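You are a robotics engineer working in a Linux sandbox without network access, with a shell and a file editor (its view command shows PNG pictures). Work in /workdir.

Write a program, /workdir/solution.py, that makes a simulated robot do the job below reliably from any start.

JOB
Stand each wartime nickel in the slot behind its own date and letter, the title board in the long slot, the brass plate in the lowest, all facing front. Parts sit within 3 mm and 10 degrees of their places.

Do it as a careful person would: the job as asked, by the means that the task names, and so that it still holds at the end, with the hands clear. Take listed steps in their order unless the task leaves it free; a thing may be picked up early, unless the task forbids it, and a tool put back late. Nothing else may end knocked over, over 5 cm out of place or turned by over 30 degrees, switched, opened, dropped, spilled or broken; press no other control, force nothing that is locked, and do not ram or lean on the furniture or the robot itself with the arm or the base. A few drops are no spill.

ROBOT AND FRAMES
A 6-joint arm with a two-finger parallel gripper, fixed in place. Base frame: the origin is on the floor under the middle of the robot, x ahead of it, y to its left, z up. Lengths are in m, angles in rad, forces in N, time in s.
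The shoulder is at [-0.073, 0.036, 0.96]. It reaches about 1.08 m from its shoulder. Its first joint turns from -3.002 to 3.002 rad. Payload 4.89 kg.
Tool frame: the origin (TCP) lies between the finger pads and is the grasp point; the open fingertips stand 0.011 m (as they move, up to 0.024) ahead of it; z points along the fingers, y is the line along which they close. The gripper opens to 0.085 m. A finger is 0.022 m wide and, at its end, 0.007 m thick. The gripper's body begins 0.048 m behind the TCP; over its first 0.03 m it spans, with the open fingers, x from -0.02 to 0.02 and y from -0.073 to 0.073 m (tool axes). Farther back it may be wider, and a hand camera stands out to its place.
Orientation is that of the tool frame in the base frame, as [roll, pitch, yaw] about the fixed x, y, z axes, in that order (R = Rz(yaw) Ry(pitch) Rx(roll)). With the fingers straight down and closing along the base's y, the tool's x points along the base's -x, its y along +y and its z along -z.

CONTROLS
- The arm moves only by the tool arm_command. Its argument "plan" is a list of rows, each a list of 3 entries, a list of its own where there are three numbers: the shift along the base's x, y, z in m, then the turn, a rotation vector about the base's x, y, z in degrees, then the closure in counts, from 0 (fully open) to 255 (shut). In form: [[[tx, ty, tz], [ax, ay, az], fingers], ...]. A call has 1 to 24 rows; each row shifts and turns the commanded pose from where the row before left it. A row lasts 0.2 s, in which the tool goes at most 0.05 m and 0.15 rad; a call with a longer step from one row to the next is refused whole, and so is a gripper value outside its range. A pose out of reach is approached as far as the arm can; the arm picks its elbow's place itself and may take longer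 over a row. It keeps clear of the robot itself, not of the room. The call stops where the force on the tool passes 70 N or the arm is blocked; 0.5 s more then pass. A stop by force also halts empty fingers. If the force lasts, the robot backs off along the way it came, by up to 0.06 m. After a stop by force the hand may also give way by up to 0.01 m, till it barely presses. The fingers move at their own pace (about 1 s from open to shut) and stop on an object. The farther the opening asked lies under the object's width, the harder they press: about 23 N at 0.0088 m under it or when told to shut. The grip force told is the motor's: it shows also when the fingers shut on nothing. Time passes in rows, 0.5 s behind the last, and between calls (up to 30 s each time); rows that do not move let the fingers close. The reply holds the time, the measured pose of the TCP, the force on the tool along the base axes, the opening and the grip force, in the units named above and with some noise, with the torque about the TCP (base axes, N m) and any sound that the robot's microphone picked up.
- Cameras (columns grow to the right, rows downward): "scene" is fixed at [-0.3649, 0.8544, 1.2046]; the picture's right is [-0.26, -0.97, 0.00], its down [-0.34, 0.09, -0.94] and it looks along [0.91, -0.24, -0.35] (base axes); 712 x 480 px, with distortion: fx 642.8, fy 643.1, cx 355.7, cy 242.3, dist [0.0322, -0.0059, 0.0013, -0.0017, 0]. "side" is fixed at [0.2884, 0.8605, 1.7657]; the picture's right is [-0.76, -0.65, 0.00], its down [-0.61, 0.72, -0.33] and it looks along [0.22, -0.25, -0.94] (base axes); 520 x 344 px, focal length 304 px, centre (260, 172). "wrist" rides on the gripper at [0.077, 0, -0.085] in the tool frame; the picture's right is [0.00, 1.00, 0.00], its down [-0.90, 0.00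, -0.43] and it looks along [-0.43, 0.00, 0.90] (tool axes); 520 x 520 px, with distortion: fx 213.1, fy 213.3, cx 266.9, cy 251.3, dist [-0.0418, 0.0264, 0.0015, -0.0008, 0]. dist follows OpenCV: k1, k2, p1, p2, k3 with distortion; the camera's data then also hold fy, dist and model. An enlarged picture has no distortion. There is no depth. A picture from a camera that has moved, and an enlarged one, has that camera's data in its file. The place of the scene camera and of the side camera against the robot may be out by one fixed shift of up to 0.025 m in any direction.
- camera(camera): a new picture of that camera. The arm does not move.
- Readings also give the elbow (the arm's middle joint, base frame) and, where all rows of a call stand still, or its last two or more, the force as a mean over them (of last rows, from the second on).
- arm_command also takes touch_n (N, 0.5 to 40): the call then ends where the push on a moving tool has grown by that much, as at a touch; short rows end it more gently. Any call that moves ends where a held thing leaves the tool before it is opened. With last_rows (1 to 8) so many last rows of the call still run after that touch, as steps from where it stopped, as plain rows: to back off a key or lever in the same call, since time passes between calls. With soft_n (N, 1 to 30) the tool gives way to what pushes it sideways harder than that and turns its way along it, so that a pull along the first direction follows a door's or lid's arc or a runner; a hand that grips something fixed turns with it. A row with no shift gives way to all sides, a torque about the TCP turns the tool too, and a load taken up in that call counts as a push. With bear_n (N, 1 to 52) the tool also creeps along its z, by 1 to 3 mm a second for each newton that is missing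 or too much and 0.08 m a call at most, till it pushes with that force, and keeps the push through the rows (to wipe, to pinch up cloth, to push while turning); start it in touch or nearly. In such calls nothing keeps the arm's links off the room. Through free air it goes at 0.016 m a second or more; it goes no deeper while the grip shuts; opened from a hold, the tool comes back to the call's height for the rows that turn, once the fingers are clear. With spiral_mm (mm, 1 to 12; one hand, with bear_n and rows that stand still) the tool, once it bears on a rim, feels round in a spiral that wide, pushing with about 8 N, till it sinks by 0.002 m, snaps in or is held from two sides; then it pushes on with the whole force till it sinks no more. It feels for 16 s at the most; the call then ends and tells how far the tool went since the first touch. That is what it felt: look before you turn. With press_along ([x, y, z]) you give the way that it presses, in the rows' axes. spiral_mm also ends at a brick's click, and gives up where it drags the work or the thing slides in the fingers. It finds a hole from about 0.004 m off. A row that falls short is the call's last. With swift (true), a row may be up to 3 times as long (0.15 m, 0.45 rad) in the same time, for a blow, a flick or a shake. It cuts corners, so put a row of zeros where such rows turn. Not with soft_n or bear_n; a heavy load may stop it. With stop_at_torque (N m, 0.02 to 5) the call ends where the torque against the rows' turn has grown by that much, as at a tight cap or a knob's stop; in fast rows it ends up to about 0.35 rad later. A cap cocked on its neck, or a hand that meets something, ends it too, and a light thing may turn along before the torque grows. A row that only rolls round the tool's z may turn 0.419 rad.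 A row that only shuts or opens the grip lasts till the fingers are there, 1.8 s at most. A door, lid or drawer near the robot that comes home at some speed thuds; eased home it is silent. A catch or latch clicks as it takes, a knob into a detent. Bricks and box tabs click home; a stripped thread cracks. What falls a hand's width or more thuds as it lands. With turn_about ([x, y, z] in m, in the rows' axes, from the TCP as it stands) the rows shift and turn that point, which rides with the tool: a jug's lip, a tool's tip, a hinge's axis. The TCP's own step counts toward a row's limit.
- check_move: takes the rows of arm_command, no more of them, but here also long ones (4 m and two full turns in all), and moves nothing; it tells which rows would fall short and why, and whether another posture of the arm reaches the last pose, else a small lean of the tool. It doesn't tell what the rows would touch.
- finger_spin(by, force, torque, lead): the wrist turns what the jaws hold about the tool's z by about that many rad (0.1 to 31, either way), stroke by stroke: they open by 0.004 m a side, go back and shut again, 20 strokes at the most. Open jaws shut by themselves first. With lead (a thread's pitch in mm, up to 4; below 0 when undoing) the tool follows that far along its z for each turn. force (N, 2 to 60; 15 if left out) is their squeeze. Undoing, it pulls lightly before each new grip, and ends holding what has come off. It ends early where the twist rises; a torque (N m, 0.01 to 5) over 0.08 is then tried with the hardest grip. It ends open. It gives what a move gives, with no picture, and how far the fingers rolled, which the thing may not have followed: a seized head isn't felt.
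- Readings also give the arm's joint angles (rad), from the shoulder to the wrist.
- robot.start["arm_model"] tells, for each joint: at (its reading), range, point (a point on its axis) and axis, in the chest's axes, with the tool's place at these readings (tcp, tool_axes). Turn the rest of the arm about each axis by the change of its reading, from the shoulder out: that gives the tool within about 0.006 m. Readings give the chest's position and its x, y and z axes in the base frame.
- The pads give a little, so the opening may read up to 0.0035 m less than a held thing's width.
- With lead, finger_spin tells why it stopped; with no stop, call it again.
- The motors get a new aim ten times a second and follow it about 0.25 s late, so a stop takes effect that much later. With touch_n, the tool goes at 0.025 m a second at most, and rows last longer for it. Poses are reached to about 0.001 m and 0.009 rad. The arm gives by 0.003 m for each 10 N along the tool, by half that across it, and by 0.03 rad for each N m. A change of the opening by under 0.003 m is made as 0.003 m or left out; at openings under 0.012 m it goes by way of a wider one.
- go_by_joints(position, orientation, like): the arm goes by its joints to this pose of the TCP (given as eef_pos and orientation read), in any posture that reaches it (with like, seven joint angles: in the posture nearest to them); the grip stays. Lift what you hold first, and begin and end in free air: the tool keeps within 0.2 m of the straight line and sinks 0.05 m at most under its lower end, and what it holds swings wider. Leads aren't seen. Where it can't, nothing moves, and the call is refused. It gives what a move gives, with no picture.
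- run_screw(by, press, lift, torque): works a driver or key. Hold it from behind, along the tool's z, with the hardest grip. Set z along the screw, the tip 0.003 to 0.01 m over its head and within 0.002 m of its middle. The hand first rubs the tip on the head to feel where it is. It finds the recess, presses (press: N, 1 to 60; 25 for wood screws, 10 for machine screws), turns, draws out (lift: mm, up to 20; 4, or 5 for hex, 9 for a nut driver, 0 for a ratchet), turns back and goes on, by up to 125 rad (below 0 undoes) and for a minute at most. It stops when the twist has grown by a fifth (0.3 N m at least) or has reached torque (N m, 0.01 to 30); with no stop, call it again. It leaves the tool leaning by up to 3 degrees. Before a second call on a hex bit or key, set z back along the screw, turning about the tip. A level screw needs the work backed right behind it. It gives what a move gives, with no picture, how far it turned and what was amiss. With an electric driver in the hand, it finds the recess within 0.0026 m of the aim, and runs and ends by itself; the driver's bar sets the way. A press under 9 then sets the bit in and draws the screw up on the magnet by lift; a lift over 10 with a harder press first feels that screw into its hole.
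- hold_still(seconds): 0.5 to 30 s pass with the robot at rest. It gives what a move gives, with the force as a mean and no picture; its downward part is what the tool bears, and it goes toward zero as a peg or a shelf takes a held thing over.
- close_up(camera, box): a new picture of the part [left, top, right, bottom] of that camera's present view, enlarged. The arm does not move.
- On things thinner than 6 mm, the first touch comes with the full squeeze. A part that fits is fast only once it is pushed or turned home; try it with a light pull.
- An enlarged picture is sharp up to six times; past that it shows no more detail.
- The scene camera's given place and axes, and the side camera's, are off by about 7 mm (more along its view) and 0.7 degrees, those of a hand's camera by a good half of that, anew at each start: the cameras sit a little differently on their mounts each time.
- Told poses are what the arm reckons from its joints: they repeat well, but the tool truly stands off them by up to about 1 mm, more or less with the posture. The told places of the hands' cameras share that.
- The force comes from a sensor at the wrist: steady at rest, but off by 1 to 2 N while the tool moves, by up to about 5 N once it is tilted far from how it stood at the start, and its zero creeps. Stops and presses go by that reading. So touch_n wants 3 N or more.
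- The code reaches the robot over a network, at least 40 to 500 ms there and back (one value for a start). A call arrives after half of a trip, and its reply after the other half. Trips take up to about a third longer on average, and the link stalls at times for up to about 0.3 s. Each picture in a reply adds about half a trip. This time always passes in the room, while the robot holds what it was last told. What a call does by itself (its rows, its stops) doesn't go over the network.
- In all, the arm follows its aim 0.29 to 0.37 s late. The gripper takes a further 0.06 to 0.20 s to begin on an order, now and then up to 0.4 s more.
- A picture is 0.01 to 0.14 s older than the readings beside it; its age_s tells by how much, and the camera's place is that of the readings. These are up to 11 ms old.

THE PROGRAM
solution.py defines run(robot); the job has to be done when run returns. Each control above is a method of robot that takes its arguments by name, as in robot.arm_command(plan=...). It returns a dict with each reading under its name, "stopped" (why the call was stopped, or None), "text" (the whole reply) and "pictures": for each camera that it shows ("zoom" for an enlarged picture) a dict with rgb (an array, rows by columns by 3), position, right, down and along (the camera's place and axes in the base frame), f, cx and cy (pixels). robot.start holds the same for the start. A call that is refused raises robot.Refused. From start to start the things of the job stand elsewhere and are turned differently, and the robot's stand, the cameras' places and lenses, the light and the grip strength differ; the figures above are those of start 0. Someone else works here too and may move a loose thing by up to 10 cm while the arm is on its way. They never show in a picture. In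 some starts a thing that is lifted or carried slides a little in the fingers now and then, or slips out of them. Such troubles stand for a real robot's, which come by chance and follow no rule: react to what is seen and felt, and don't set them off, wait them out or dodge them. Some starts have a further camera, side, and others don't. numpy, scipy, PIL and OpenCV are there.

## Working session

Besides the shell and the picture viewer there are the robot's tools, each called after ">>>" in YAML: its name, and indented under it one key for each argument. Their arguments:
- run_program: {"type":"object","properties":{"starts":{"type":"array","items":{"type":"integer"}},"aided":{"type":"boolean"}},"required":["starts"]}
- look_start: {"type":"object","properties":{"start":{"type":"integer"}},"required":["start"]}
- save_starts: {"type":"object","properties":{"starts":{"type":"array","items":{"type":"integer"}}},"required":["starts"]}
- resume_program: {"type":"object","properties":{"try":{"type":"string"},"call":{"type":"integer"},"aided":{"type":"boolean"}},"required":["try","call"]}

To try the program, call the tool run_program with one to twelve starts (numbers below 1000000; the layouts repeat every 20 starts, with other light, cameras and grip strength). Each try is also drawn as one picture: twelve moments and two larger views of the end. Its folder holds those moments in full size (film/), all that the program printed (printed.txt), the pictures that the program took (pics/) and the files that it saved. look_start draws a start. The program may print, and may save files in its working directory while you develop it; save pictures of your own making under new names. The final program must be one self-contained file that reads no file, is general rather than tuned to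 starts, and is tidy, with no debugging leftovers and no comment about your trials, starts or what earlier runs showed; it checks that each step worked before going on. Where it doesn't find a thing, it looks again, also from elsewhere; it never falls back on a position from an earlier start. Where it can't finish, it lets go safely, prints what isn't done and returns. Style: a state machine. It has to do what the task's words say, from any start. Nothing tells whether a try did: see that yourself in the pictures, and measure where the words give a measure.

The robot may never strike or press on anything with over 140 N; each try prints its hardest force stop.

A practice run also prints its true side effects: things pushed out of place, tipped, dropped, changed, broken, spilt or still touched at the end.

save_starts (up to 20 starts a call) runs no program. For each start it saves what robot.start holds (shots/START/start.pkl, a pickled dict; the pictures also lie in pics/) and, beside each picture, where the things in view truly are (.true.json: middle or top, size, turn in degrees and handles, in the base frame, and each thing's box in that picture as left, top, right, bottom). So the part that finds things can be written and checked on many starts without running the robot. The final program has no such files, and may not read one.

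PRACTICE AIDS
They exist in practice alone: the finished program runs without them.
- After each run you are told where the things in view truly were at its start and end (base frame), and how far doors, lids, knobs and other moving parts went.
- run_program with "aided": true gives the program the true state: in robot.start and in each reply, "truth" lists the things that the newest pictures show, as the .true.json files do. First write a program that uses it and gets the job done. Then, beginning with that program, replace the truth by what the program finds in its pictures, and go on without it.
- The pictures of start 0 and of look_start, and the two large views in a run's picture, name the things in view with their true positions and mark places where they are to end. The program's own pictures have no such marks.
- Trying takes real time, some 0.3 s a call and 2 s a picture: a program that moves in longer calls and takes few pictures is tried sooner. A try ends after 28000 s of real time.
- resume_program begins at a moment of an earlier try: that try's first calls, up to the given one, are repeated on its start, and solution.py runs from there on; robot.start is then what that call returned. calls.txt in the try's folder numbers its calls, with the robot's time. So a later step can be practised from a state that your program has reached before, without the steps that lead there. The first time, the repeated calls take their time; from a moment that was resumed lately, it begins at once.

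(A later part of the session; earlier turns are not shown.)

```bash
cd /workdir; cat src/a_model.py src/b_vision.py
```

```text
"""Stands the wartime nickels, the title board and the brass plate in the stepped stand.

The hand camera finds every thing by its lettering. It is first calibrated on the stand's
labels; each part is then sighted, gripped, carried, lowered by touch and checked.
Poses are 4x4 matrices, lengths are in metres. A part's and the stand's x runs along the
lettering, y to the back and z up.
"""
import base64
import functools
import itertools
import math

import cv2
import numpy as np
from scipy.optimize import least_squares, linear_sum_assignment
from scipy.spatial.transform import Rotation

MM = 0.001
DEG = math.pi / 180
UP = np.array([0.0, 0.0, 1.0])


# ---------------------------------------------------------------- poses

def pose(position=(0, 0, 0), rotation=np.eye(3)):
    result = np.eye(4)
    result[:3, :3] = rotation
    result[:3, 3] = position
    return result


def turn(vector):
    return pose(rotation=cv2.Rodrigues(np.array(vector, float))[0])


def upright(position, yaw):
    return pose(position) @ turn(UP * yaw)


def inverse(frame):
    return pose(-frame[:3, 3] @ frame[:3, :3], frame[:3, :3].T)


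def shifted(frame, shift):
    return pose(shift) @ frame


def carry(frame, points):
    """The points as the frame, or each of several frames, places them."""
    origin = frame[:3, 3] if frame.ndim == 2 else frame[..., None, :3, 3]
    return np.asarray(points) @ frame[..., :3, :3].swapaxes(-1, -2) + origin


def nudged(frame, change):
    """The frame shifted by change[:3] and turned by change[3:], both in its own axes."""
    return frame @ pose(change[:3]) @ turn(change[3:6])


def turn_between(first, second):
    return Rotation.from_matrix(second[:3, :3] @ first[:3, :3].T).as_rotvec()


def angle_between(first, second):
    return float(np.linalg.norm(turn_between(first, second)))


def distance(first, second):
    return float(np.linalg.norm(first[:3, 3] - second[:3, 3]))


def bearing(vector):
    return math.atan2(vector[1], vector[0])


def heading(angle):
    return np.array([math.cos(angle), math.sin(angle), 0.0])


def lattice(size, count):
    """Points that fill a box of that size, so many along each edge."""
    return np.array(list(itertools.product(np.linspace(-0.5, 0.5, count), repeat=3))) * size


def corners(size):
    return lattice(size, 2)


# ---------------------------------------------------------------- the things

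# One-bit picture of the lettering at 0.2 mm a pixel: the pieces of the dates and the plate's
# words in the top row, the title board's words below.
LETTERING = """
@SHEET@
"""
SHEET = cv2.imdecode(np.frombuffer(base64.b64decode(LETTERING), np.uint8), 0) / np.float32(255)
SHEET_PITCH = 0.2 * MM
DATES = ["1942 P", "1942 S", "1943 P", "1943 D", "1943 S", "1944 P", "1944 D", "1944 S",
         "1945 P", "1945 D", "1945 S"]
FACE = pose(rotation=[[1, 0, 0], [0, 0, -1], [0, 1, 0]])
QUARTER_TURNS = [turn([0, quarter * math.pi / 2, 0]) for quarter in range(4)]
HALF_TURNS = [np.eye(4), turn(UP * math.pi)]
BRASS_TONES = ("etched", "dull")


def without_sheen(flat, pitch, tone):
    """Words on brass are faint beside its sheen, so in their tones only the strokes are kept."""
    if tone not in BRASS_TONES:
        return flat
    return flat - cv2.GaussianBlur(flat, (0, 1), 3 * MM / pitch)


class Print:
    """Lettering on a thing: its picture, its place there and the tone in which it is bright."""

    def __init__(self, ink, width, place, tone, date=None):
        self.ink, self.place, self.tone, self.date = ink, place, tone, date
        self.size = np.array([width, width * ink.shape[0] / ink.shape[1]])

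    def picture(self, pitch, blur=0.7):
        cols, rows = np.round(self.size / pitch).astype(int)
        step = pitch * self.ink.shape[1] / self.size[0]
        soft = cv2.GaussianBlur(self.ink, (0, 0), blur * step)
        across, down = np.array(self.ink.shape[::-1]) - 1 - step * np.array([cols - 1, rows - 1])
        grid = np.array([[step, 0, across / 2], [0, step, down / 2]])
        picture = cv2.warpAffine(soft, grid, (cols, rows), borderMode=cv2.BORDER_REPLICATE,
                                 flags=cv2.INTER_LINEAR | cv2.WARP_INVERSE_MAP)
        return without_sheen(picture, pitch, self.tone)


def date_ink(date):
    """The date set from its pieces. Dates are printed to one width, so a wide D shrinks them."""
    digit, letter = 105 + 40 * "2345".index(date[3]), 265 + 50 * "PDS".index(date[5])
    ink = np.zeros((60, 210), np.float32)
    ink[5:55, 5:110] = SHEET[:50, :105]
    ink[5:55, 110:150] = SHEET[:50, digit:digit + 40]
    ink[5:55, 160:210] = SHEET[:50, letter:letter + 50]
    scale = 0.9846 if date[5] == "D" else 1.0
    return cv2.warpAffine(ink, np.array([[scale, 0, 6.5 * (1 - scale)],
                                         [0, scale, 29.5 * (1 - scale)]]), (210, 60))


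DATE_INK = {date: date_ink(date) for date in DATES}
DATE_INK[None] = np.mean(list(DATE_INK.values()), axis=0)


class Kind:
    """A sort of part: its size, how deep its slot is and how high its rest on the tray."""

    def __init__(self, size, slot_depth, rest_height, overlap, lean):
        self.size = np.array(size) * MM
        self.slot_depth, self.rest_height = slot_depth * MM, rest_height * MM
        self.overlap, self.lean = overlap * MM, lean * DEG
        self.spins = QUARTER_TURNS if size[0] == size[2] else QUARTER_TURNS[::2]

    def height(self, frame):
        """How high the part stands when it is turned so."""
        return np.abs(frame[2, :3]) @ self.size

    def face_print(self, ink, width, x, z, tone):
        place = pose([x * MM, -self.size[1] / 2, z * MM]) @ FACE
        return Print(ink, width * MM, place, tone)


HOLDER = Kind((50, 6, 50), 9, 9, 25, 3.0)
TITLE = Kind((160, 6, 85), 19, 20, 28, 2.0)
PLATE = Kind((70, 4, 28), 8, 9, 13, 4.0)
KINDS = (HOLDER, TITLE, PLATE)
TRAY_SIZE = np.array([240, 200, 8]) * MM
BACK_REST = np.array([0, 68, 0]) * MM


def holder_prints(date):
    return [HOLDER.face_print(DATE_INK[date], 43.0, 0, 16.5, "white")]


TITLE_PRINTS = [TITLE.face_print(SHEET[52:115, 0:355], 70.5, -32.3, 27.7, "gold"),
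                TITLE.face_print(SHEET[52:115, 355:680], 64.5, 35.3, 27.7, "gold"),
                TITLE.face_print(SHEET[137:197, 160:520], 71.5, 0, 11.1, "gold")]
# The brass mirrors what is around it, so its words may differ from it in colour alone, and its
# top edge shines.
PLATE_PRINTS = [PLATE.face_print(SHEET[:50, 415:715], 59.1, 0, 3.3, tone) for tone in BRASS_TONES]
PLATE_EDGE = Print(np.pad(np.ones((20, 345), np.float32), 15), 75 * MM,
                   pose(UP * PLATE.size[2] / 2), "paper")

STAND_SIZE = np.array([260, 200, 70]) * MM
STEPS = [(-100 * MM, 14 * MM), (-72 * MM, 30 * MM), (-24 * MM, 50 * MM), (24 * MM, 70 * MM)]
LABELS = np.array([[63 * (k - (count - 1) / 2), -60.75 + 48 * row, 30.3 + 20 * row]
                   for row, count in enumerate((4, 4, 3)) for k in range(count)]) * MM
LABEL_SIZE = np.array([46, 15]) * MM
LABEL_TO_SLOT = np.array([0, 15, -0.3]) * MM
LONG_SLOT = np.array([0, 86.1, 70]) * MM
LOWEST_SLOT = np.array([0, -87.7, 14]) * MM


def label_print(index, date):
    return Print(DATE_INK[date], 42 * MM, pose(LABELS[index]), "dark", date)


class Part:
    """A thing to be stood, and what is known of it."""

    def __init__(self, name, kind, prints, mouth=None):
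        self.name, self.kind, self.prints = name, kind, prints
        self.marks = prints + [PLATE_EDGE] * (kind is PLATE)
        self.mouth = mouth      # the mouth of its own slot, in the stand's frame
        self.rest = None        # its frame as it stood on its tray
        self.pose = None        # its frame as last seen, or None while it is missing
        self.last = None        # its frame before it went missing
        self.berth = None       # its frame in the stand's, while it is in a slot there
        self.shade = None
        self.read = True        # whether its lettering has shown which way round it is
        self.moved = False
        self.placed = False
        self.leans = False      # whether it is in its place but for leaning
        self.attempts = 0
        self.searches = 0
        self.barred = []        # grasps that have failed on it

    def berth_at(self, mouth, spin=np.eye(4)):
        """The part's frame in the stand's, when it is stood in that slot and turned so."""
        return shifted(spin, mouth + UP * (self.kind.height(spin) / 2 - self.kind.slot_depth))

    @property
    def seat(self):
        return self.berth_at(self.mouth)

    def mislay(self):
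        if self.pose is not None:
            self.last = self.pose
        self.pose, self.berth, self.placed, self.leans = None, None, False, False

# ---------------------------------------------------------------- seeing

TONES = {"white": lambda rgb: rgb.min(axis=2),
         "gold": lambda rgb: rgb[..., 0],
         "dark": lambda rgb: 255 - (rgb[..., 0] + rgb[..., 1]) / 2,
         "etched": lambda rgb: 255 - rgb[..., 0],
         "dull": lambda rgb: 255 + rgb[..., 2] - rgb[..., 0],
         "paper": lambda rgb: rgb[..., 1]}


class View:
    """An enlarged picture of the hand camera, whose told place is corrected by mount."""

    def __init__(self, picture, mount):
        self.rgb = picture["rgb"].astype(np.float32)
        axes = np.column_stack([picture["right"], picture["down"], picture["along"]])
        self.told = pose(picture["position"], Rotation.from_matrix(axes).as_matrix())
        self.lens = np.array([[picture["f"], 0, picture["cx"] - 0.5],
                              [0, picture["f"], picture["cy"] - 0.5], [0, 0, 1]])
        self.tones = {}
        self.set_mount(mount)

    def set_mount(self, mount):
        self.camera = nudged(self.told, mount)
        self.eye = self.camera[:3, 3]
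        self.matrix = self.lens @ inverse(self.camera)[:3]

    def project(self, points):
        image = np.asarray(points) @ self.matrix[:, :3].T + self.matrix[:, 3]
        return image[..., :2] / np.maximum(image[..., 2:], 1e-6)

    def shows(self, points):
        pixels = self.project(points)
        return ((pixels > 1) & (pixels < np.array(self.rgb.shape[1::-1]) - 2)).all(axis=-1)

    def on_level(self, point, height):
        """Where the line of sight through the point crosses that height."""
        ray = point - self.eye
        return self.eye + ray * (height - self.eye[2]) / ray[2]

    def ground(self, height):
        """The picture's corners on the level plane at that height."""
        rows, cols = self.rgb.shape[:2]
        pixels = np.array([[0, 0, 1], [cols, 0, 1], [cols, rows, 1], [0, rows, 1]])
        rays = pixels @ np.linalg.inv(self.matrix[:, :3]).T
        rays /= np.linalg.norm(rays, axis=1, keepdims=True)
        return self.eye + rays * (height - self.eye[2]) / np.minimum(rays[:, 2:], -0.45)

    def facing(self, plane):
        ray = self.eye - plane[:3, 3]
        return float(ray @ plane[:3, 2] / np.linalg.norm(ray))

    def pitch_at(self, point):
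        return float((point - self.eye) @ self.camera[:3, 2] / self.lens[0, 0])

    def flatten(self, plane, shape, pitch, tone):
        """The plane as seen square on, and the map from those pixels to the plane's x, y, 1."""
        if tone not in self.tones:
            self.tones[tone] = np.ascontiguousarray(TONES[tone](self.rgb))
        grid = np.array([[pitch, 0, -pitch * (shape[1] - 1) / 2],
                         [0, -pitch, pitch * (shape[0] - 1) / 2], [0, 0, 1]])
        flat = cv2.warpPerspective(self.tones[tone], self.matrix @ plane[:, [0, 1, 3]] @ grid,
                                   (int(shape[1]), int(shape[0])),
                                   flags=cv2.INTER_LINEAR | cv2.WARP_INVERSE_MAP,
                                   borderMode=cv2.BORDER_REPLICATE)
        return without_sheen(flat, pitch, tone), grid


def on_plane(plane, grid, pixels):
    pixels = np.asarray(pixels, float)
    return carry(plane, (pixels @ grid[:, :2].T + grid[:, 2]) * [1, 1, 0])


def likeness(flat, pattern):
    """Correlation with the pattern at each shift; patches without contrast score nothing."""
    shape = pattern.shape
    centred = pattern - pattern.mean()
    product = cv2.matchTemplate(flat, centred / np.linalg.norm(centred), cv2.TM_CCORR)
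    inner = np.s_[:product.shape[0], :product.shape[1]]
    mean = cv2.boxFilter(flat, -1, shape[::-1], anchor=(0, 0))[inner]
    square = cv2.sqrBoxFilter(flat, -1, shape[::-1], anchor=(0, 0))[inner]
    return product / np.sqrt((np.maximum(square - mean ** 2, 0) + 4) * pattern.size)


def peaks(scores, least, count):
    tops = (scores >= cv2.dilate(scores, np.ones((7, 15), np.uint8))) & (scores > least)
    rows, cols = np.nonzero(tops)
    best = np.argsort(-scores[rows, cols])[:count]
    return [(float(scores[rows[k], cols[k]]), np.array([cols[k], rows[k]])) for k in best]


class Sighting:
    """Points of a thing, in its own frame, and the pixels at which a view shows them."""

    def __init__(self, view, lettering, points, pixels, score):
        self.view, self.lettering = view, lettering
        self.points, self.pixels, self.score = points, pixels, score

    def misfit(self, frame):
        return (self.view.project(carry(frame, self.points)) - self.pixels).ravel()


def sight(view, frame, lettering, reach):
    """Finds the lettering within reach of where a thing at that frame would show it."""
    plane = frame @ lettering.place
    facing = view.facing(plane)
    if facing < 0.2 or not view.shows(plane[:3, 3]):
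        return None
    native = view.pitch_at(plane[:3, 3])
    pitch = max(0.3 * MM, 0.8 * native)
    pattern = lettering.picture(pitch, max(0.7, 0.6 * native / math.sqrt(facing) / pitch))
    margin = int(reach / pitch) + 3
    flat, grid = view.flatten(plane, np.array(pattern.shape) + 2 * margin, pitch, lettering.tone)
    _, score, _, shift = cv2.minMaxLoc(likeness(flat, pattern))
    if score < 0.4:
        return None
    warp = np.array([[1, 0, shift[0]], [0, 1, shift[1]]], np.float32)
    try:
        score, warp = cv2.findTransformECC(
            pattern, flat, warp, cv2.MOTION_AFFINE,
            (cv2.TERM_CRITERIA_COUNT | cv2.TERM_CRITERIA_EPS, 30, 1e-4), None, 3)
    except cv2.error:
        return None
    spots = corners([0.6, 0.6 * (lettering is not PLATE_EDGE), 0])[::2, :2] * pattern.shape[::-1]
    spots += (np.array(pattern.shape[::-1]) - 1) / 2
    found = on_plane(plane, grid, spots @ warp[:, :2].T + warp[:, 2])
    ends = np.array([[0, 0], [1, 0], [1, 1], [0, 1]]) * pattern.shape[::-1]
    whole = view.shows(on_plane(plane, grid, ends @ warp[:, :2].T + warp[:, 2])).all()
    if score < 0.7 or not whole or np.abs(warp[:, :2] - np.eye(2)).max() > 0.45:
        return None
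    return Sighting(view, lettering, on_plane(lettering.place, grid, spots + margin),
                    view.project(found), score)


def sight_all(views, frame, prints, reach):
    found = (sight(view, frame, lettering, reach) for view in views for lettering in prints)
    return [sighting for sighting in found if sighting]


def solve(sightings, prior, spread):
    """The frame that fits the sightings, within about spread (own axes) of the prior."""
    def misfit(change):
        frame = nudged(prior, change * spread)
        return np.concatenate([s.misfit(frame) / 0.3 for s in sightings] + [change])
    change = least_squares(misfit, np.zeros(6), loss="soft_l1", f_scale=2.0, max_nfev=40).x
    return nudged(prior, change * spread)


def track(views, frame, prints, spread, reach, least=1):
    """Refines a thing's frame on its prints. Gives the frame and the sightings, or None."""
    prior, sightings = frame, []
    for window in (reach, min(reach, 4 * MM), 1.5 * MM):
        sightings = sight_all(views, frame, prints, window)
        if len(sightings) < least:
            return None
        frame = solve(sightings, prior, spread)
    sightings = [s for s in sightings if np.abs(s.misfit(frame)).max() < 2.5]
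    return (frame, sightings) if len(sightings) >= least else None


def reading(sightings):
    """The views in which the sightings are of lettering."""
    return [s.view for s in sightings if s.lettering is not PLATE_EDGE]


def date_scores(view, frame, lettering):
    """How well the last digit and the letter printed there agree with each date."""
    plane, width, tone = frame @ lettering.place, lettering.size[0], lettering.tone
    pitch, scores = 0.4 * MM, []
    blur = max(0.7, 0.7 * view.pitch_at(plane[:3, 3]) / pitch)
    for date in DATES:
        pattern = Print(DATE_INK[date], width, plane, tone).picture(pitch, blur)
        flat, _ = view.flatten(plane, np.array(pattern.shape) + 4, pitch, tone)
        cuts = np.round(np.array([0.52, 0.74, 1.0]) * pattern.shape[1]).astype(int)
        scores.append(np.mean([likeness(flat[:, a:b + 4], pattern[:, a:b]).max()
                               for a, b in zip(cuts, cuts[1:])]))
    return np.array(scores)


def read_holder(view, frame):
    """The date on the holder at that frame, or None where it is in doubt."""
    scores = date_scores(view, frame, holder_prints(None)[0])
    second, best = np.sort(scores)[-2:]
    return DATES[scores.argmax()] if best > 0.8 and best - second > 0.025 else None


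def stand_guesses(view, level):
    """Frames of a stand on a table at that level whose labels fall on bright oblongs."""
    pitch = 2 * MM
    pattern = np.zeros((12, 27), np.float32)
    pattern[2:10, 2:25] = 1
    pattern[4:8, 4:23] = 0.6
    pattern = cv2.GaussianBlur(pattern, (0, 0), 0.7)
    middle = (np.array(pattern.shape[::-1]) - 1) / 2
    height = level + LABELS[:, 2].mean()
    ground = view.ground(height)
    guesses = []
    for yaw in np.arange(0, 180, 6) * DEG:
        local = carry(inverse(upright([0, 0, height], yaw)), ground)
        plane = upright([0, 0, height], yaw) @ pose((local.min(0) + local.max(0)) / 2)
        flat, grid = view.flatten(plane, np.ptp(local, axis=0)[1::-1] / pitch + 30, pitch, "paper")
        scores = likeness(flat, pattern)
        near = np.pad(cv2.dilate(scores, np.ones((5, 5), np.uint8)), 1)
        to_plane = np.linalg.inv(view.matrix @ plane[:, [0, 1, 3]] @ grid)
        for (_, pixel), flip in itertools.product(peaks(scores, 0.55, 8), (0, math.pi)):
            point = on_plane(plane, grid, pixel + middle)
            spread = carry(upright([0, 0, 0], yaw + flip), LABELS)
            origins = np.array([view.on_level(point, level + z) for z in LABELS[:, 2]]) - spread
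            image = view.project(origins[:, None] + spread) @ to_plane[:, :2].T + to_plane[:, 2]
            cells = np.round(image[..., :2] / image[..., 2:] - middle).astype(int) + 1
            cells = np.clip(cells, 0, np.array(near.shape[::-1]) - 1)
            support = np.maximum(near[cells[..., 1], cells[..., 0]] - 0.3, 0).sum(axis=1)
            guesses.append((support.max(), upright(origins[support.argmax()], yaw + flip)))
    guesses.sort(key=lambda guess: -guess[0])
    return [frame for support, frame in guesses[:6] if support > 1.2]


def standing_guesses(view, lettering, height):
    """Frames of upright parts, their middle at that height, that would show this lettering."""
    pitch = 0.9 * MM
    pattern = lettering.picture(pitch, 0.9)
    middle = (np.array(pattern.shape[::-1]) - 1) / 2
    level = height + lettering.place[2, 3]
    ground = view.ground(level)
    guesses = []
    for yaw in np.arange(0, 360, 10) * DEG:
        axes = upright([view.eye[0], view.eye[1], level], yaw)
        local = carry(inverse(axes), ground)
        depth = max(local[:, 1].min(), 0.3 * (view.eye[2] - level))
        while depth < local[:, 1].max():
            span = min(np.ptp(local[:, 0]), 2.4 * depth)
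            centre = np.clip((local[:, 0].min() + local[:, 0].max()) / 2, -span / 4, span / 4)
            plane = axes @ pose([centre, depth, 0]) @ FACE
            slack = 0.04 * (view.eye[2] - level) + 4 * MM
            shape = np.array(pattern.shape) + [2 * slack / pitch, span / pitch]
            flat, grid = view.flatten(plane, shape, pitch, lettering.tone)
            for score, pixel in peaks(likeness(flat, pattern), 0.55, 4):
                point = view.on_level(on_plane(plane, grid, pixel + middle), level)
                if view.shows(point):
                    frame = upright(point, yaw) @ pose(-lettering.place[:3, 3])
                    guesses.append((score, frame))
            depth *= 1.08
    return best_apart(guesses)


def best_apart(guesses, count=12):
    kept = []
    for _, frame in sorted(guesses, key=lambda guess: -guess[0]):
        if len(kept) < count and all(distance(frame, other) > 20 * MM for other in kept):
            kept.append(frame)
    return kept
```

```bash
cd /workdir; cat src/b_vision2.py src/c_arm.py
```

```text
# ---------------------------------------------------------------- seeing a part that has fallen

COIN_RADIUS = 10.6 * MM
COIN_HEIGHT = -2 * MM
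OVER_KNOWN = 0.5
ROUGH = np.array([1 * MM, 1 * MM, 1 * MM, 0.7 * DEG, 1 * DEG, 1 * DEG])


def shades(rgb):
    """Redness, yellowness and brightness of each pixel, all as logarithms."""
    logs = np.log(cv2.GaussianBlur(rgb, (0, 0), 0.8) + 4)
    return np.dstack([logs[..., 0] - logs[..., 1], logs[..., 1] - logs[..., 2], logs.mean(axis=2)])


def shade_of(view, frame, kind):
    """The shade of a part's front."""
    plane = frame @ pose([0, -kind.size[1] / 2, kind.size[2] / 5]) @ FACE
    spots = np.mgrid[-0.4:0.4:9j, -0.25:0.25:5j, 0:1].reshape(3, -1).T * kind.size[[0, 2, 1]]
    return np.median(sample(shades(view.rgb), view.project(carry(plane, spots))[None])[0], axis=0)


def sample(image, pixels):
    return cv2.remap(image, np.ascontiguousarray(pixels, np.float32), None, cv2.INTER_LINEAR)


class Wireframe:
    """Short strokes along a part's edges and coin rims, each with the two faces that meet there."""

    def __init__(self, kind):
        strokes = []
        for a, b, c in ((0, 1, 2), (2, 1, 0)):
            for first, second, step in itertools.product((-1, 1), (-1, 1), np.arange(-3.5, 4) / 8):
                along, side, face = np.eye(3)[a], first * np.eye(3)[c], second * np.eye(3)[b]
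                middle = (along * step + (side + face) / 2) * kind.size
                strokes.append((middle, along, face, side, kind.size[a] / 8))
        for sign, angle in itertools.product((-1, 1), np.arange(12) * 30 * DEG):
            if kind is HOLDER:
                face, spoke = sign * np.eye(3)[1], np.array([math.cos(angle), 0, math.sin(angle)])
                middle = face * kind.size / 2 + UP * COIN_HEIGHT + COIN_RADIUS * spoke
                strokes.append((middle, np.cross(face, spoke), face, 0 * face, 10 * MM))
        middles, alongs, self.faces, self.sides, self.weights = map(np.array, zip(*strokes))
        self.middles, self.on_coin = middles, ~self.sides.any(axis=1)
        self.points = np.vstack([middles, middles + alongs * MM]).astype(np.float32)
        inner = np.mgrid[-0.4:0.4:6j, 0:1, -0.4:0.4:4j].reshape(3, -1).T * kind.size
        self.inner = inner.astype(np.float32)
        self.outer = 1.6 * self.inner[np.abs(inner / kind.size).max(axis=1) > 0.39]

    def strengths(self, eyes):
        """How much each stroke counts, for eyes given in the part's frame."""
        face = eyes @ self.faces.T - (self.middles * self.faces).sum(axis=1)
        side = eyes @ self.sides.T - (self.middles * self.sides).sum(axis=1)
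        edge = np.array([0, 1, 0.3])[(face > 0).astype(int) + (side > 0)]
        coin = np.clip(2.5 * face / np.linalg.norm(eyes, axis=1, keepdims=True), 0, 1)
        return np.where(self.on_coin, coin, edge) * self.weights


class Evidence:
    """What one view shows of a part: edges, its colour and coins. Known things count less."""

    def __init__(self, view, part, known):
        self.view = view
        self.known = np.array([frame[:3, 3] for frame, _ in known]).reshape(-1, 3)
        self.free = np.ones(view.rgb.shape[:2], np.float32)
        for frame, size in known:
            outline = view.project(carry(frame, corners(size + 2 * MM)))
            if np.abs(outline).max() < 5000:
                cv2.fillConvexPoly(self.free, cv2.convexHull(outline.astype(np.int32)), 0)
        weight = np.maximum(self.free, OVER_KNOWN * (part.kind is HOLDER))
        self.shades = shades(view.rgb)
        across, down = (cv2.Sobel(self.shades * np.float32([2, 2, 1]), -1, *order, scale=1 / 8)
                        for order in ((1, 0), (0, 1)))
        xx, yy, xy = (product.sum(axis=2) for product in (across ** 2, down ** 2, across * down))
        size = np.sqrt(xx + yy) + 1e-6
        slant = np.dstack([yy - xx, -2 * xy]) * (weight / (size * (size + 0.035)))[..., None]
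        self.edges = [cv2.GaussianBlur(slant, (0, 0), blur) * gain
                      for blur, gain in ((5, 3), (2.5, 1.7), (0.6, 1))]
        self.colour = None
        if part.kind is not HOLDER:
            red, yellow, light = np.moveaxis(self.shades - part.shade.astype(np.float32), 2, 0)
            if part.kind is TITLE:
                match = np.minimum((0.17 - red - yellow) / 0.1, (1.0 - light) / 0.3)
            else:
                match = np.minimum((yellow - red + 0.22) / 0.1,
                                   (light + 0.7 + 1.5 * np.maximum(yellow, 0)) / 0.3)
            self.colour = cv2.GaussianBlur(np.clip(match, -1, 1) * self.free, (0, 0), 4)

    def coins(self):
        """Frames of holders that would show the coins in this view, each in both its slants."""
        grey = np.clip((self.shades[..., 2] - 2) * 70, 0, 255).astype(np.uint8)
        found = []
        for region in cv2.MSER_create(3, 60, 6000, 0.5).detectRegions(grey)[0]:
            hull = cv2.convexHull(region)
            spread = np.cov(region.T) + np.eye(2) / 12
            area = 4 * math.pi * math.sqrt(max(np.linalg.det(spread), 0))
            if len(hull) < 8 or len(region) < 0.985 * area:
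                continue
            rays = np.c_[region, np.ones(len(region))] @ np.linalg.inv(self.view.matrix[:, :3]).T
            rays /= np.linalg.norm(rays, axis=1, keepdims=True)
            (_, minor, major), axes = np.linalg.eigh(np.cov(rays.T))
            ray, ratio = rays.mean(axis=0), math.sqrt(minor / major)
            centre = self.view.eye + ray * COIN_RADIUS / (2 * math.sqrt(major))
            aside = np.linalg.norm(np.cross(self.known - self.view.eye, ray), axis=1)
            if (ratio > 0.18 and aside.min(initial=1) > 8 * MM
                    and all(np.linalg.norm(centre - other) > 8 * MM for other, _ in found)):
                found += [(centre, ratio * ray + sign * math.sqrt(1 - ratio ** 2) * axes[:, 1])
                          for sign in (-1, 1)]
        return [facing_frame(centre + back * HOLDER.size[1] / 2, back) for centre, back in found]

    def pixels(self, frames, points):
        matrices = (self.view.matrix @ frames).astype(np.float32)
        image = points @ matrices[:, :, :3].transpose(0, 2, 1) + matrices[:, None, :, 3]
        return image[..., :2] / np.maximum(image[..., 2:], 1e-3)

    def tint(self, frame, wireframe):
        """How well the part's colour fills its face at that frame."""
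        if self.colour is None:
            return 1
        return sample(self.colour, self.pixels(frame[None], wireframe.inner)).mean()

    def agreement(self, frames, wireframe, level):
        """For each frame, how well the part there explains the view, and how much of it shows."""
        middles, ends = np.split(self.pixels(frames, wireframe.points), 2, axis=1)
        across, down = np.moveaxis(ends - middles, 2, 0)
        slant = sample(self.edges[level], middles)
        along = ((slant[..., 0] * (across ** 2 - down ** 2) + slant[..., 1] * 2 * across * down)
                 / (across ** 2 + down ** 2 + 0.05))
        eyes = np.einsum("nij,ni->nj", frames[:, :3, :3], self.view.eye - frames[:, :3, 3])
        strengths = wireframe.strengths(eyes)
        score = (np.maximum(along, -0.1) * strengths).sum(axis=1)
        if self.colour is not None:
            inside = sample(self.colour, self.pixels(frames, wireframe.inner)).mean(axis=1)
            around = sample(self.colour, self.pixels(frames, wireframe.outer))
            open_to_view = np.abs(eyes[:, 1]) / np.linalg.norm(eyes, axis=1) + 0.15
            score += ((inside - np.maximum(around, 0).mean(axis=1)) * open_to_view
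                      * strengths.sum(axis=1) * (1.0, 0.5, 0.2)[level])
        return score, strengths.sum(axis=1)


def facing_frame(position, back):
    """A frame at the position whose y runs along back."""
    across = np.cross(back, UP + [0.01, 0.02, 0])
    across /= np.linalg.norm(across)
    return pose(position, np.column_stack([across, back / np.linalg.norm(back),
                                           np.cross(across, back) / np.linalg.norm(back)]))


def outline_guesses(evidence, kind, near):
    """Many rough frames for the part, from the coins or from the patches of its colour."""
    if kind is HOLDER:
        coins = [frame for seen in evidence for frame in seen.coins()
                 if -0.035 < frame[2, 3] - near[2] < 0.12]
        return [[frame @ turn([0, spin * DEG, 0]) @ pose(-UP * COIN_HEIGHT)
                 for spin in range(0, 360, 10)] for frame in coins]
    cells = near + np.mgrid[-0.16:0.16:65j, -0.16:0.16:65j, -0.02:0.1:25j].reshape(3, 65, -1).T
    votes = sum(sample(cv2.GaussianBlur(np.maximum(seen.colour, 0), (0, 0), kind.size[2] * 400),
                       seen.view.project(cells)) ** 0.5 for seen in evidence).ravel()
    best = np.argsort(-votes)[:3000:10]
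    centres = best_apart([(votes[k], pose(cells.reshape(-1, 3)[k])) for k in best], 3)
    backs = [math.sin(slope) * heading(yaw) + math.cos(slope) * UP
             for slope in np.arange(1, 92, 15) * DEG
             for yaw in np.linspace(0, math.tau, 1 + int(24 * math.sin(slope)), endpoint=False)]
    spins = np.array([turn([0, spin * DEG, 0]) for spin in range(0, 180, 12)])
    return [list(facing_frame(centre[:3, 3], back) @ spins) for centre in centres for back in backs]


def fit_outline(evidence, kind, groups):
    """The frame whose outline best agrees with the views, and its score; from groups of guesses."""
    wireframe, chance = Wireframe(kind), np.random.default_rng(0)

    def scores(frames, level):
        sums = sum(np.array(seen.agreement(frames.reshape(-1, 4, 4), wireframe, level))
                   for seen in evidence)
        return (sums[0] / sums[1]).reshape(frames.shape[:-2])

    def changed(frames, changes):
        steps = np.tile(np.eye(4), (*changes.shape[:-1], 1, 1))
        steps[..., :3, 3] = changes[..., :3]
        steps[..., :3, :3] = Rotation.from_rotvec(
            changes[..., 3:].reshape(-1, 3)).as_matrix().reshape(*changes.shape[:-1], 3, 3)
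        return frames @ steps

    frames = np.array([group[k] for group in groups
                       for k in np.argsort(-scores(np.array(group), 0))[:3]])
    size = np.r_[[1, 1, 1], 2.5 / kind.size[[2, 0, 0]]] * (2 if kind is TITLE else 1)
    for level, count, spread in ((0, 24, 4), (1, 12, 2), (2, 4, 1), (2, 4, 0.4)):
        frames = frames[np.argsort(-scores(frames, level))[:count]]
        if spread == 1 and kind is HOLDER:
            frames = np.vstack([frames @ spin for spin in QUARTER_TURNS])
        for shrink in np.geomspace(1, 0.35, 7):
            changes = chance.normal(size=(len(frames), 40, 6)) * size * spread * MM * shrink
            order = np.argsort(-scores(changed(frames[:, None], changes), level), axis=1)
            best = np.take_along_axis(changes, order[:, :4, None], axis=1)
            frames = changed(frames, best.mean(axis=1))
    final = scores(frames, 2)
    return frames[final.argmax()], float(final.max())


def orient(views, part, frame):
    """Tells front from back and top from bottom, by the lettering or else by the turn before.

    Gives the frame and the views that show the lettering.
    """
    same = [frame @ spin @ flip for spin in part.kind.spins for flip in HALF_TURNS]
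    seen = [sum(s.score for s in sight_all(views, option, part.prints, 4 * MM)) for option in same]
    if max(seen) > 0:
        frame = same[np.argmax(seen)]
    else:
        frame = min(same[:2] if part.kind is HOLDER else same,
                    key=lambda option: angle_between(option, part.last)
                    + 3 * max(view.facing(option @ FACE) for view in views))
    frame, sightings = track(views, frame, part.marks, ROUGH, 5 * MM) or (frame, [])
    return frame, reading(sightings)

# ---------------------------------------------------------------- the arm

FULL_OPENING = 85.3 * MM
HALF_FINGER = 11 * MM
LINK_RADIUS = 50 * MM
ROLL_LIMIT = 2.98
LEAST_SPARE = 3 * MM
ROOMY = 5 * MM
GIVE = 0.56 * MM    # how far the commanded pose runs ahead of the tool for each newton borne
DOWNWARD = pose(rotation=np.diag([1.0, -1.0, -1.0]))
CAMERA = pose([0.077, 0, -0.085], [[0, -0.9036, -0.4283], [1, 0, 0], [0, -0.4283, 0.9036]])


class Slipped(Exception):
    """The held part has left the fingers."""


def tool_pose(position, yaw, tilt=(0, 0, 0)):
    """Fingers down with the camera toward yaw, then tipped by the rotation vector tilt."""
    return pose(position) @ turn(tilt) @ turn(UP * yaw) @ DOWNWARD


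def yaw_and_tilt(tool):
    axis = np.cross(-UP, tool[:3, 2])
    sine = np.linalg.norm(axis)
    tilt = axis / max(sine, 1e-9) * math.atan2(sine, -tool[2, 2])
    return bearing(turn(-tilt)[:3, :3] @ tool[:3, 0]), tilt


def fingertip(opening):
    """How far the fingertips stand ahead of the TCP at that opening."""
    return math.sqrt(0.0575 ** 2 - (opening / 2 - 0.0057) ** 2) - 0.033


@functools.cache
def hand_points(opening):
    """Points on the outside of the hand, in the tool frame."""
    tip, half = fingertip(opening) / MM, opening / 2 / MM
    outer = [(11, half + 6.5, tip), (11, half + 12.5, tip - 7), (11, half + 12.5, tip - 39),
             (14, half + 28, tip - 44), (14, half + 32.5, tip - 51),
             (14, 62 + 0.16 * half, -65 - 0.5 * half)]
    pad = [(11, half, tip), (11, half, tip - 37.5)]
    links = [(20, half + 12, tip - 44), (20, 20, -80), (37.5, 20, -100)]
    palm = [(20, 15, -48), (20, 0, -48), (37.5, 0, -100)]
    lines = ((outer, (2, 6, 3, 2, 5)), (pad, (7,)), (links, (5, 3)), (palm, (2, 6)))
    sections = np.vstack([np.linspace(start, end, count, endpoint=False) for line, counts in lines
                          for start, end, count in zip(line, line[1:], counts)])
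    points = [sections * [x, y, 1] for x in np.linspace(-1, 1, 5) for y in (-1, 1)]
    points += [lattice([32, 26, 32], 3) + [82, 0, -98], lattice([24, 36, 40], 3) + [-42, 0, -100]]
    return np.vstack(points) * MM


def clearances(points, boxes, radius=0.0):
    """How far each set of balls keeps outside the boxes (frame, size), up to ROOMY."""
    flat = np.ascontiguousarray(points.reshape(-1, 3).T, np.float32)
    low, high = flat.min(axis=1, initial=9), flat.max(axis=1, initial=-9)
    least = np.full(flat.shape[1], ROOMY, np.float32)
    for frame, size in boxes:
        half = size / 2 + radius
        extent = np.abs(frame[:3, :3]) @ half + ROOMY
        if (frame[:3, 3] > low - extent).all() and (frame[:3, 3] < high + extent).all():
            near = np.flatnonzero(flat[2] < np.float32(frame[2, 3] + extent[2]))
            back = inverse(frame).astype(np.float32)
            local = back[:3, :3] @ flat.take(near, axis=1) + back[:3, 3:]
            beyond = (np.abs(local) - np.float32(half)[:, None]).max(axis=0)
            least[near] = np.minimum(least[near], beyond)
    return least.reshape(points.shape[:-1]).min(axis=-1)


class Arm:
    """Moves the tool in rows and keeps track of the commanded and the measured pose."""

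    def __init__(self, robot):
        self.robot = robot
        model = robot.start["arm_model"]
        points, axes = np.array(model["point"]), np.array(model["axis"])
        self.base = np.array(robot.start["chest position"]) + points[0]
        self.length = sum(np.linalg.norm(np.cross(b - a, axes[1]))
                          for a, b in ((points[1], points[3]), (points[3], points[4])))
        self.offset = (points[6] - points[0]) @ axes[1]
        self.wrist = abs((points[6] - points[5]) @ axes[5])
        self.hand = (model["tcp"] - points[5]) @ axes[6]
        self.closure = 0
        self.held_width = None
        self.unloaded = 0.0
        self.read(robot.start)
        self.aim = self.tool

    def read(self, reply):
        self.tool = pose(reply["eef_pos"],
                         Rotation.from_euler("xyz", reply["orientation"]).as_matrix())
        self.opening = reply["grip_width"]
        self.load = reply["force"][2] - self.unloaded
        self.stopped = reply.get("stopped")
        if self.held_width is not None and self.opening < self.held_width - 1.5 * MM:
            self.held_width, self.aim = None, self.tool
            raise Slipped

    def wrist_at(self, tools):
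        """The wrist's centre, the first joint's angle, its heading and the wrist link's way."""
        fingers = tools[..., :3, 2]
        centre = tools[..., :3, 3] - self.hand * fingers
        x, y = centre[..., 0] - self.base[0], centre[..., 1] - self.base[1]
        swing = np.arctan2(y, x) - np.arcsin(np.minimum(1, self.offset / np.hypot(x, y)))
        radial = np.stack([np.cos(swing), np.sin(swing), 0 * swing], axis=-1)
        link = UP * (fingers * radial).sum(axis=-1, keepdims=True) - radial * fingers[..., 2:]
        return centre, swing, radial, link / (np.linalg.norm(link, axis=-1, keepdims=True) + 1e-9)

    def posture(self, tools):
        """The reach to spare, the first joint's angle and the last joint's at each tool pose."""
        centre, swing, radial, link = self.wrist_at(tools)
        joint = centre - self.wrist * link - self.base
        spare = self.length - np.hypot((joint * radial).sum(axis=-1), joint[..., 2])
        across, along = ((link * tools[..., :3, axis]).sum(axis=-1) for axis in (1, 0))
        return spare, swing, np.arctan2(across, -along)

    def spare(self, tools):
        """The reach to spare at each tool pose; below zero where the arm cannot take it."""
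        spare, _, roll = self.posture(tools)
        return np.where((np.abs(roll) < ROLL_LIMIT) & (spare < 0.5), spare, -1.0)

    def links(self, tools):
        """Points along the middle of the hand's body, the wrist and the forearm's end."""
        centre, _, radial, link = self.wrist_at(tools)
        joint = centre - self.wrist * link
        forearm = joint - self.offset * np.cross(UP, radial)
        chain = [tools[..., :3, 3] - 0.135 * tools[..., :3, 2], centre, joint, forearm,
                 0.7 * forearm + 0.3 * self.base]
        return np.concatenate([np.linspace(start, end, 4, axis=-2)
                               for start, end in zip(chain, chain[1:])], axis=-2)

    def outward(self, point):
        return heading(bearing(point - self.base))

    def drawn_in(self, tool, spare=LEAST_SPARE):
        """The pose, moved toward the robot as far as it takes to reach it."""
        for _ in range(20):
            lack = spare - self.posture(tool)[0]
            if lack < 0.1 * MM:
                break
            tool = shifted(tool, -lack * self.outward(tool[:3, 3]))
        return tool

    def path(self, start, goal, step):
        """Poses from start to goal, turning the way round that the wrist allows."""
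        (yaw, tilt), (goal_yaw, goal_tilt) = yaw_and_tilt(start), yaw_and_tilt(goal)
        (_, swing, roll), (_, goal_swing, goal_roll) = self.posture(start), self.posture(goal)
        sweep = goal_yaw - yaw
        sweep += math.tau * round((goal_swing - swing - goal_roll + roll - sweep) / math.tau)
        count = math.ceil(max(distance(start, goal) / step, 1,
                              (abs(sweep) + np.linalg.norm(goal_tilt - tilt)) / 0.135))
        return [tool_pose(start[:3, 3] + (goal - start)[:3, 3] * share,
                          yaw + sweep * share, tilt + (goal_tilt - tilt) * share)
                for share in np.arange(1, count + 1) / count]

    def move(self, *goals, step=0.04, rest=2, touch=None):
        """Goes through the goals and rests for some rows. Tells whether it got there."""
        poses = [self.aim]
        for start, goal in zip((self.aim, *goals), goals):
            for tool in map(self.drawn_in, self.path(start, goal, step)):
                poses += self.path(poses[-1], tool, 0.048)
        poses += [poses[-1]] * rest
        options = {"touch_n": touch} if touch else {}
        for first in range(0, len(poses) - 1, 24):
            stretch = poses[first:first + 25]
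            rows = [[(b - a)[:3, 3].tolist(), np.degrees(turn_between(a, b)).tolist(), self.closure]
                    for a, b in zip(stretch, stretch[1:])]
            self.read(self.robot.arm_command(plan=rows, **options))
            self.aim = stretch[-1]
            if (self.stopped or distance(self.aim, self.tool) > 6 * MM
                    or angle_between(self.aim, self.tool) > 3 * DEG):
                self.aim = self.tool
                return False
        if rest and (distance(self.aim, self.tool) > 2 * MM
                     or angle_between(self.aim, self.tool) > 1 * DEG):
            self.aim = self.tool
        return True

    def tare(self):
        """Takes the present force reading, with the tool in free air, for no load."""
        self.unloaded, self.load = self.unloaded + self.load, 0.0

    def press(self, force, soft=True):
        """Presses straight down with that force; if soft, it gives way to the sides."""
        rows = [[[0, 0, 0], [0, 0, 0], self.closure]] * 12
        options = {"soft_n": 1} if soft else {}
        for _ in range(3):
            self.read(self.robot.arm_command(plan=rows, bear_n=max(force + self.unloaded, 1),
                                             press_along=[0, 0, -1], **options))
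            self.aim = shifted(self.tool, -UP * GIVE * max(self.load, 0))
            if self.load > 0.65 * force:
                break

    def set_opening(self, opening):
        self.held_width = None
        self.closure = int(np.clip(round(255 * (1 - opening / FULL_OPENING)), 0, 255))

    def open(self, opening):
        self.set_opening(opening)
        self.move(rest=3)

    def grip(self, width):
        """Shuts the fingers. Tells whether they hold something of that width."""
        self.open(width - 12 * MM)
        if abs(self.opening - width) < 2.5 * MM:
            self.held_width = self.opening
        return self.held_width is not None

    def settle(self, goal, point):
        """Trims the commanded pose until this point of the tool stands where the goal puts it."""
        for _ in range(4):
            error = carry(goal, point) - carry(self.tool, point)
            if np.linalg.norm(error[:2]) < 0.35 * MM and abs(error[2]) < 0.8 * MM:
                break
            if not self.move(shifted(self.aim, np.clip(0.85 * error, -2 * MM, 2 * MM)), rest=1):
                break


class Eye:
    """The hand camera: where to hold it, and its pictures."""

    def __init__(self, arm):
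        self.arm = arm
        self.mount = np.zeros(6)
        picture = arm.robot.start["pictures"]["wrist"]
        self.focal, self.centre = picture["f"], np.array([picture["cx"], picture["cy"]])
        self.width = picture["rgb"].shape[0]

    def pixels(self, tool, points):
        local = carry(inverse(nudged(tool @ CAMERA, self.mount)), points)
        return self.centre + self.focal * local[:, :2] / np.maximum(local[:, 2:], 1 * MM)

    def look(self, points):
        """A picture enlarged around the points."""
        pixels = np.clip(self.pixels(self.arm.tool, points), 0, self.width)
        side = np.clip(1.06 * np.ptp(pixels, axis=0).max() + 6, self.width / 6, self.width)
        low = np.clip((pixels.min(0) + pixels.max(0) - side) / 2, 0, self.width - side)
        box = [int(value) for value in (*low, *(low + side))]
        reply = self.arm.robot.close_up(camera="wrist", box=box)
        return View(reply["pictures"]["zoom"], self.mount)

    def vantage(self, place, points, like):
        """A tool pose near like in its turn, the camera near place and the points in clear view."""
        tilt = np.cross(self.arm.outward(place), UP)
        turns = [like] + [tool_pose(place, yaw * DEG, tilt * lean * DEG)
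                          for yaw in range(0, 360, 20) for lean in (0, 15, 30)]
        best, least = self.arm.aim, math.inf
        for tool in turns:
            wanted = pose(place - tool[:3, :3] @ CAMERA[:3, 3], tool[:3, :3])
            tool = self.arm.drawn_in(wanted, 10 * MM)
            pixels = self.pixels(tool, points)
            hidden = np.maximum(np.maximum([20, 20] - pixels, pixels - [500, 268]), 0).max()
            cost = hidden / 10 + distance(tool, wanted) / 0.02 + angle_between(tool, like)
            if self.arm.spare(tool) > 0 and cost < least:
                best, least = tool, cost
        return best
```

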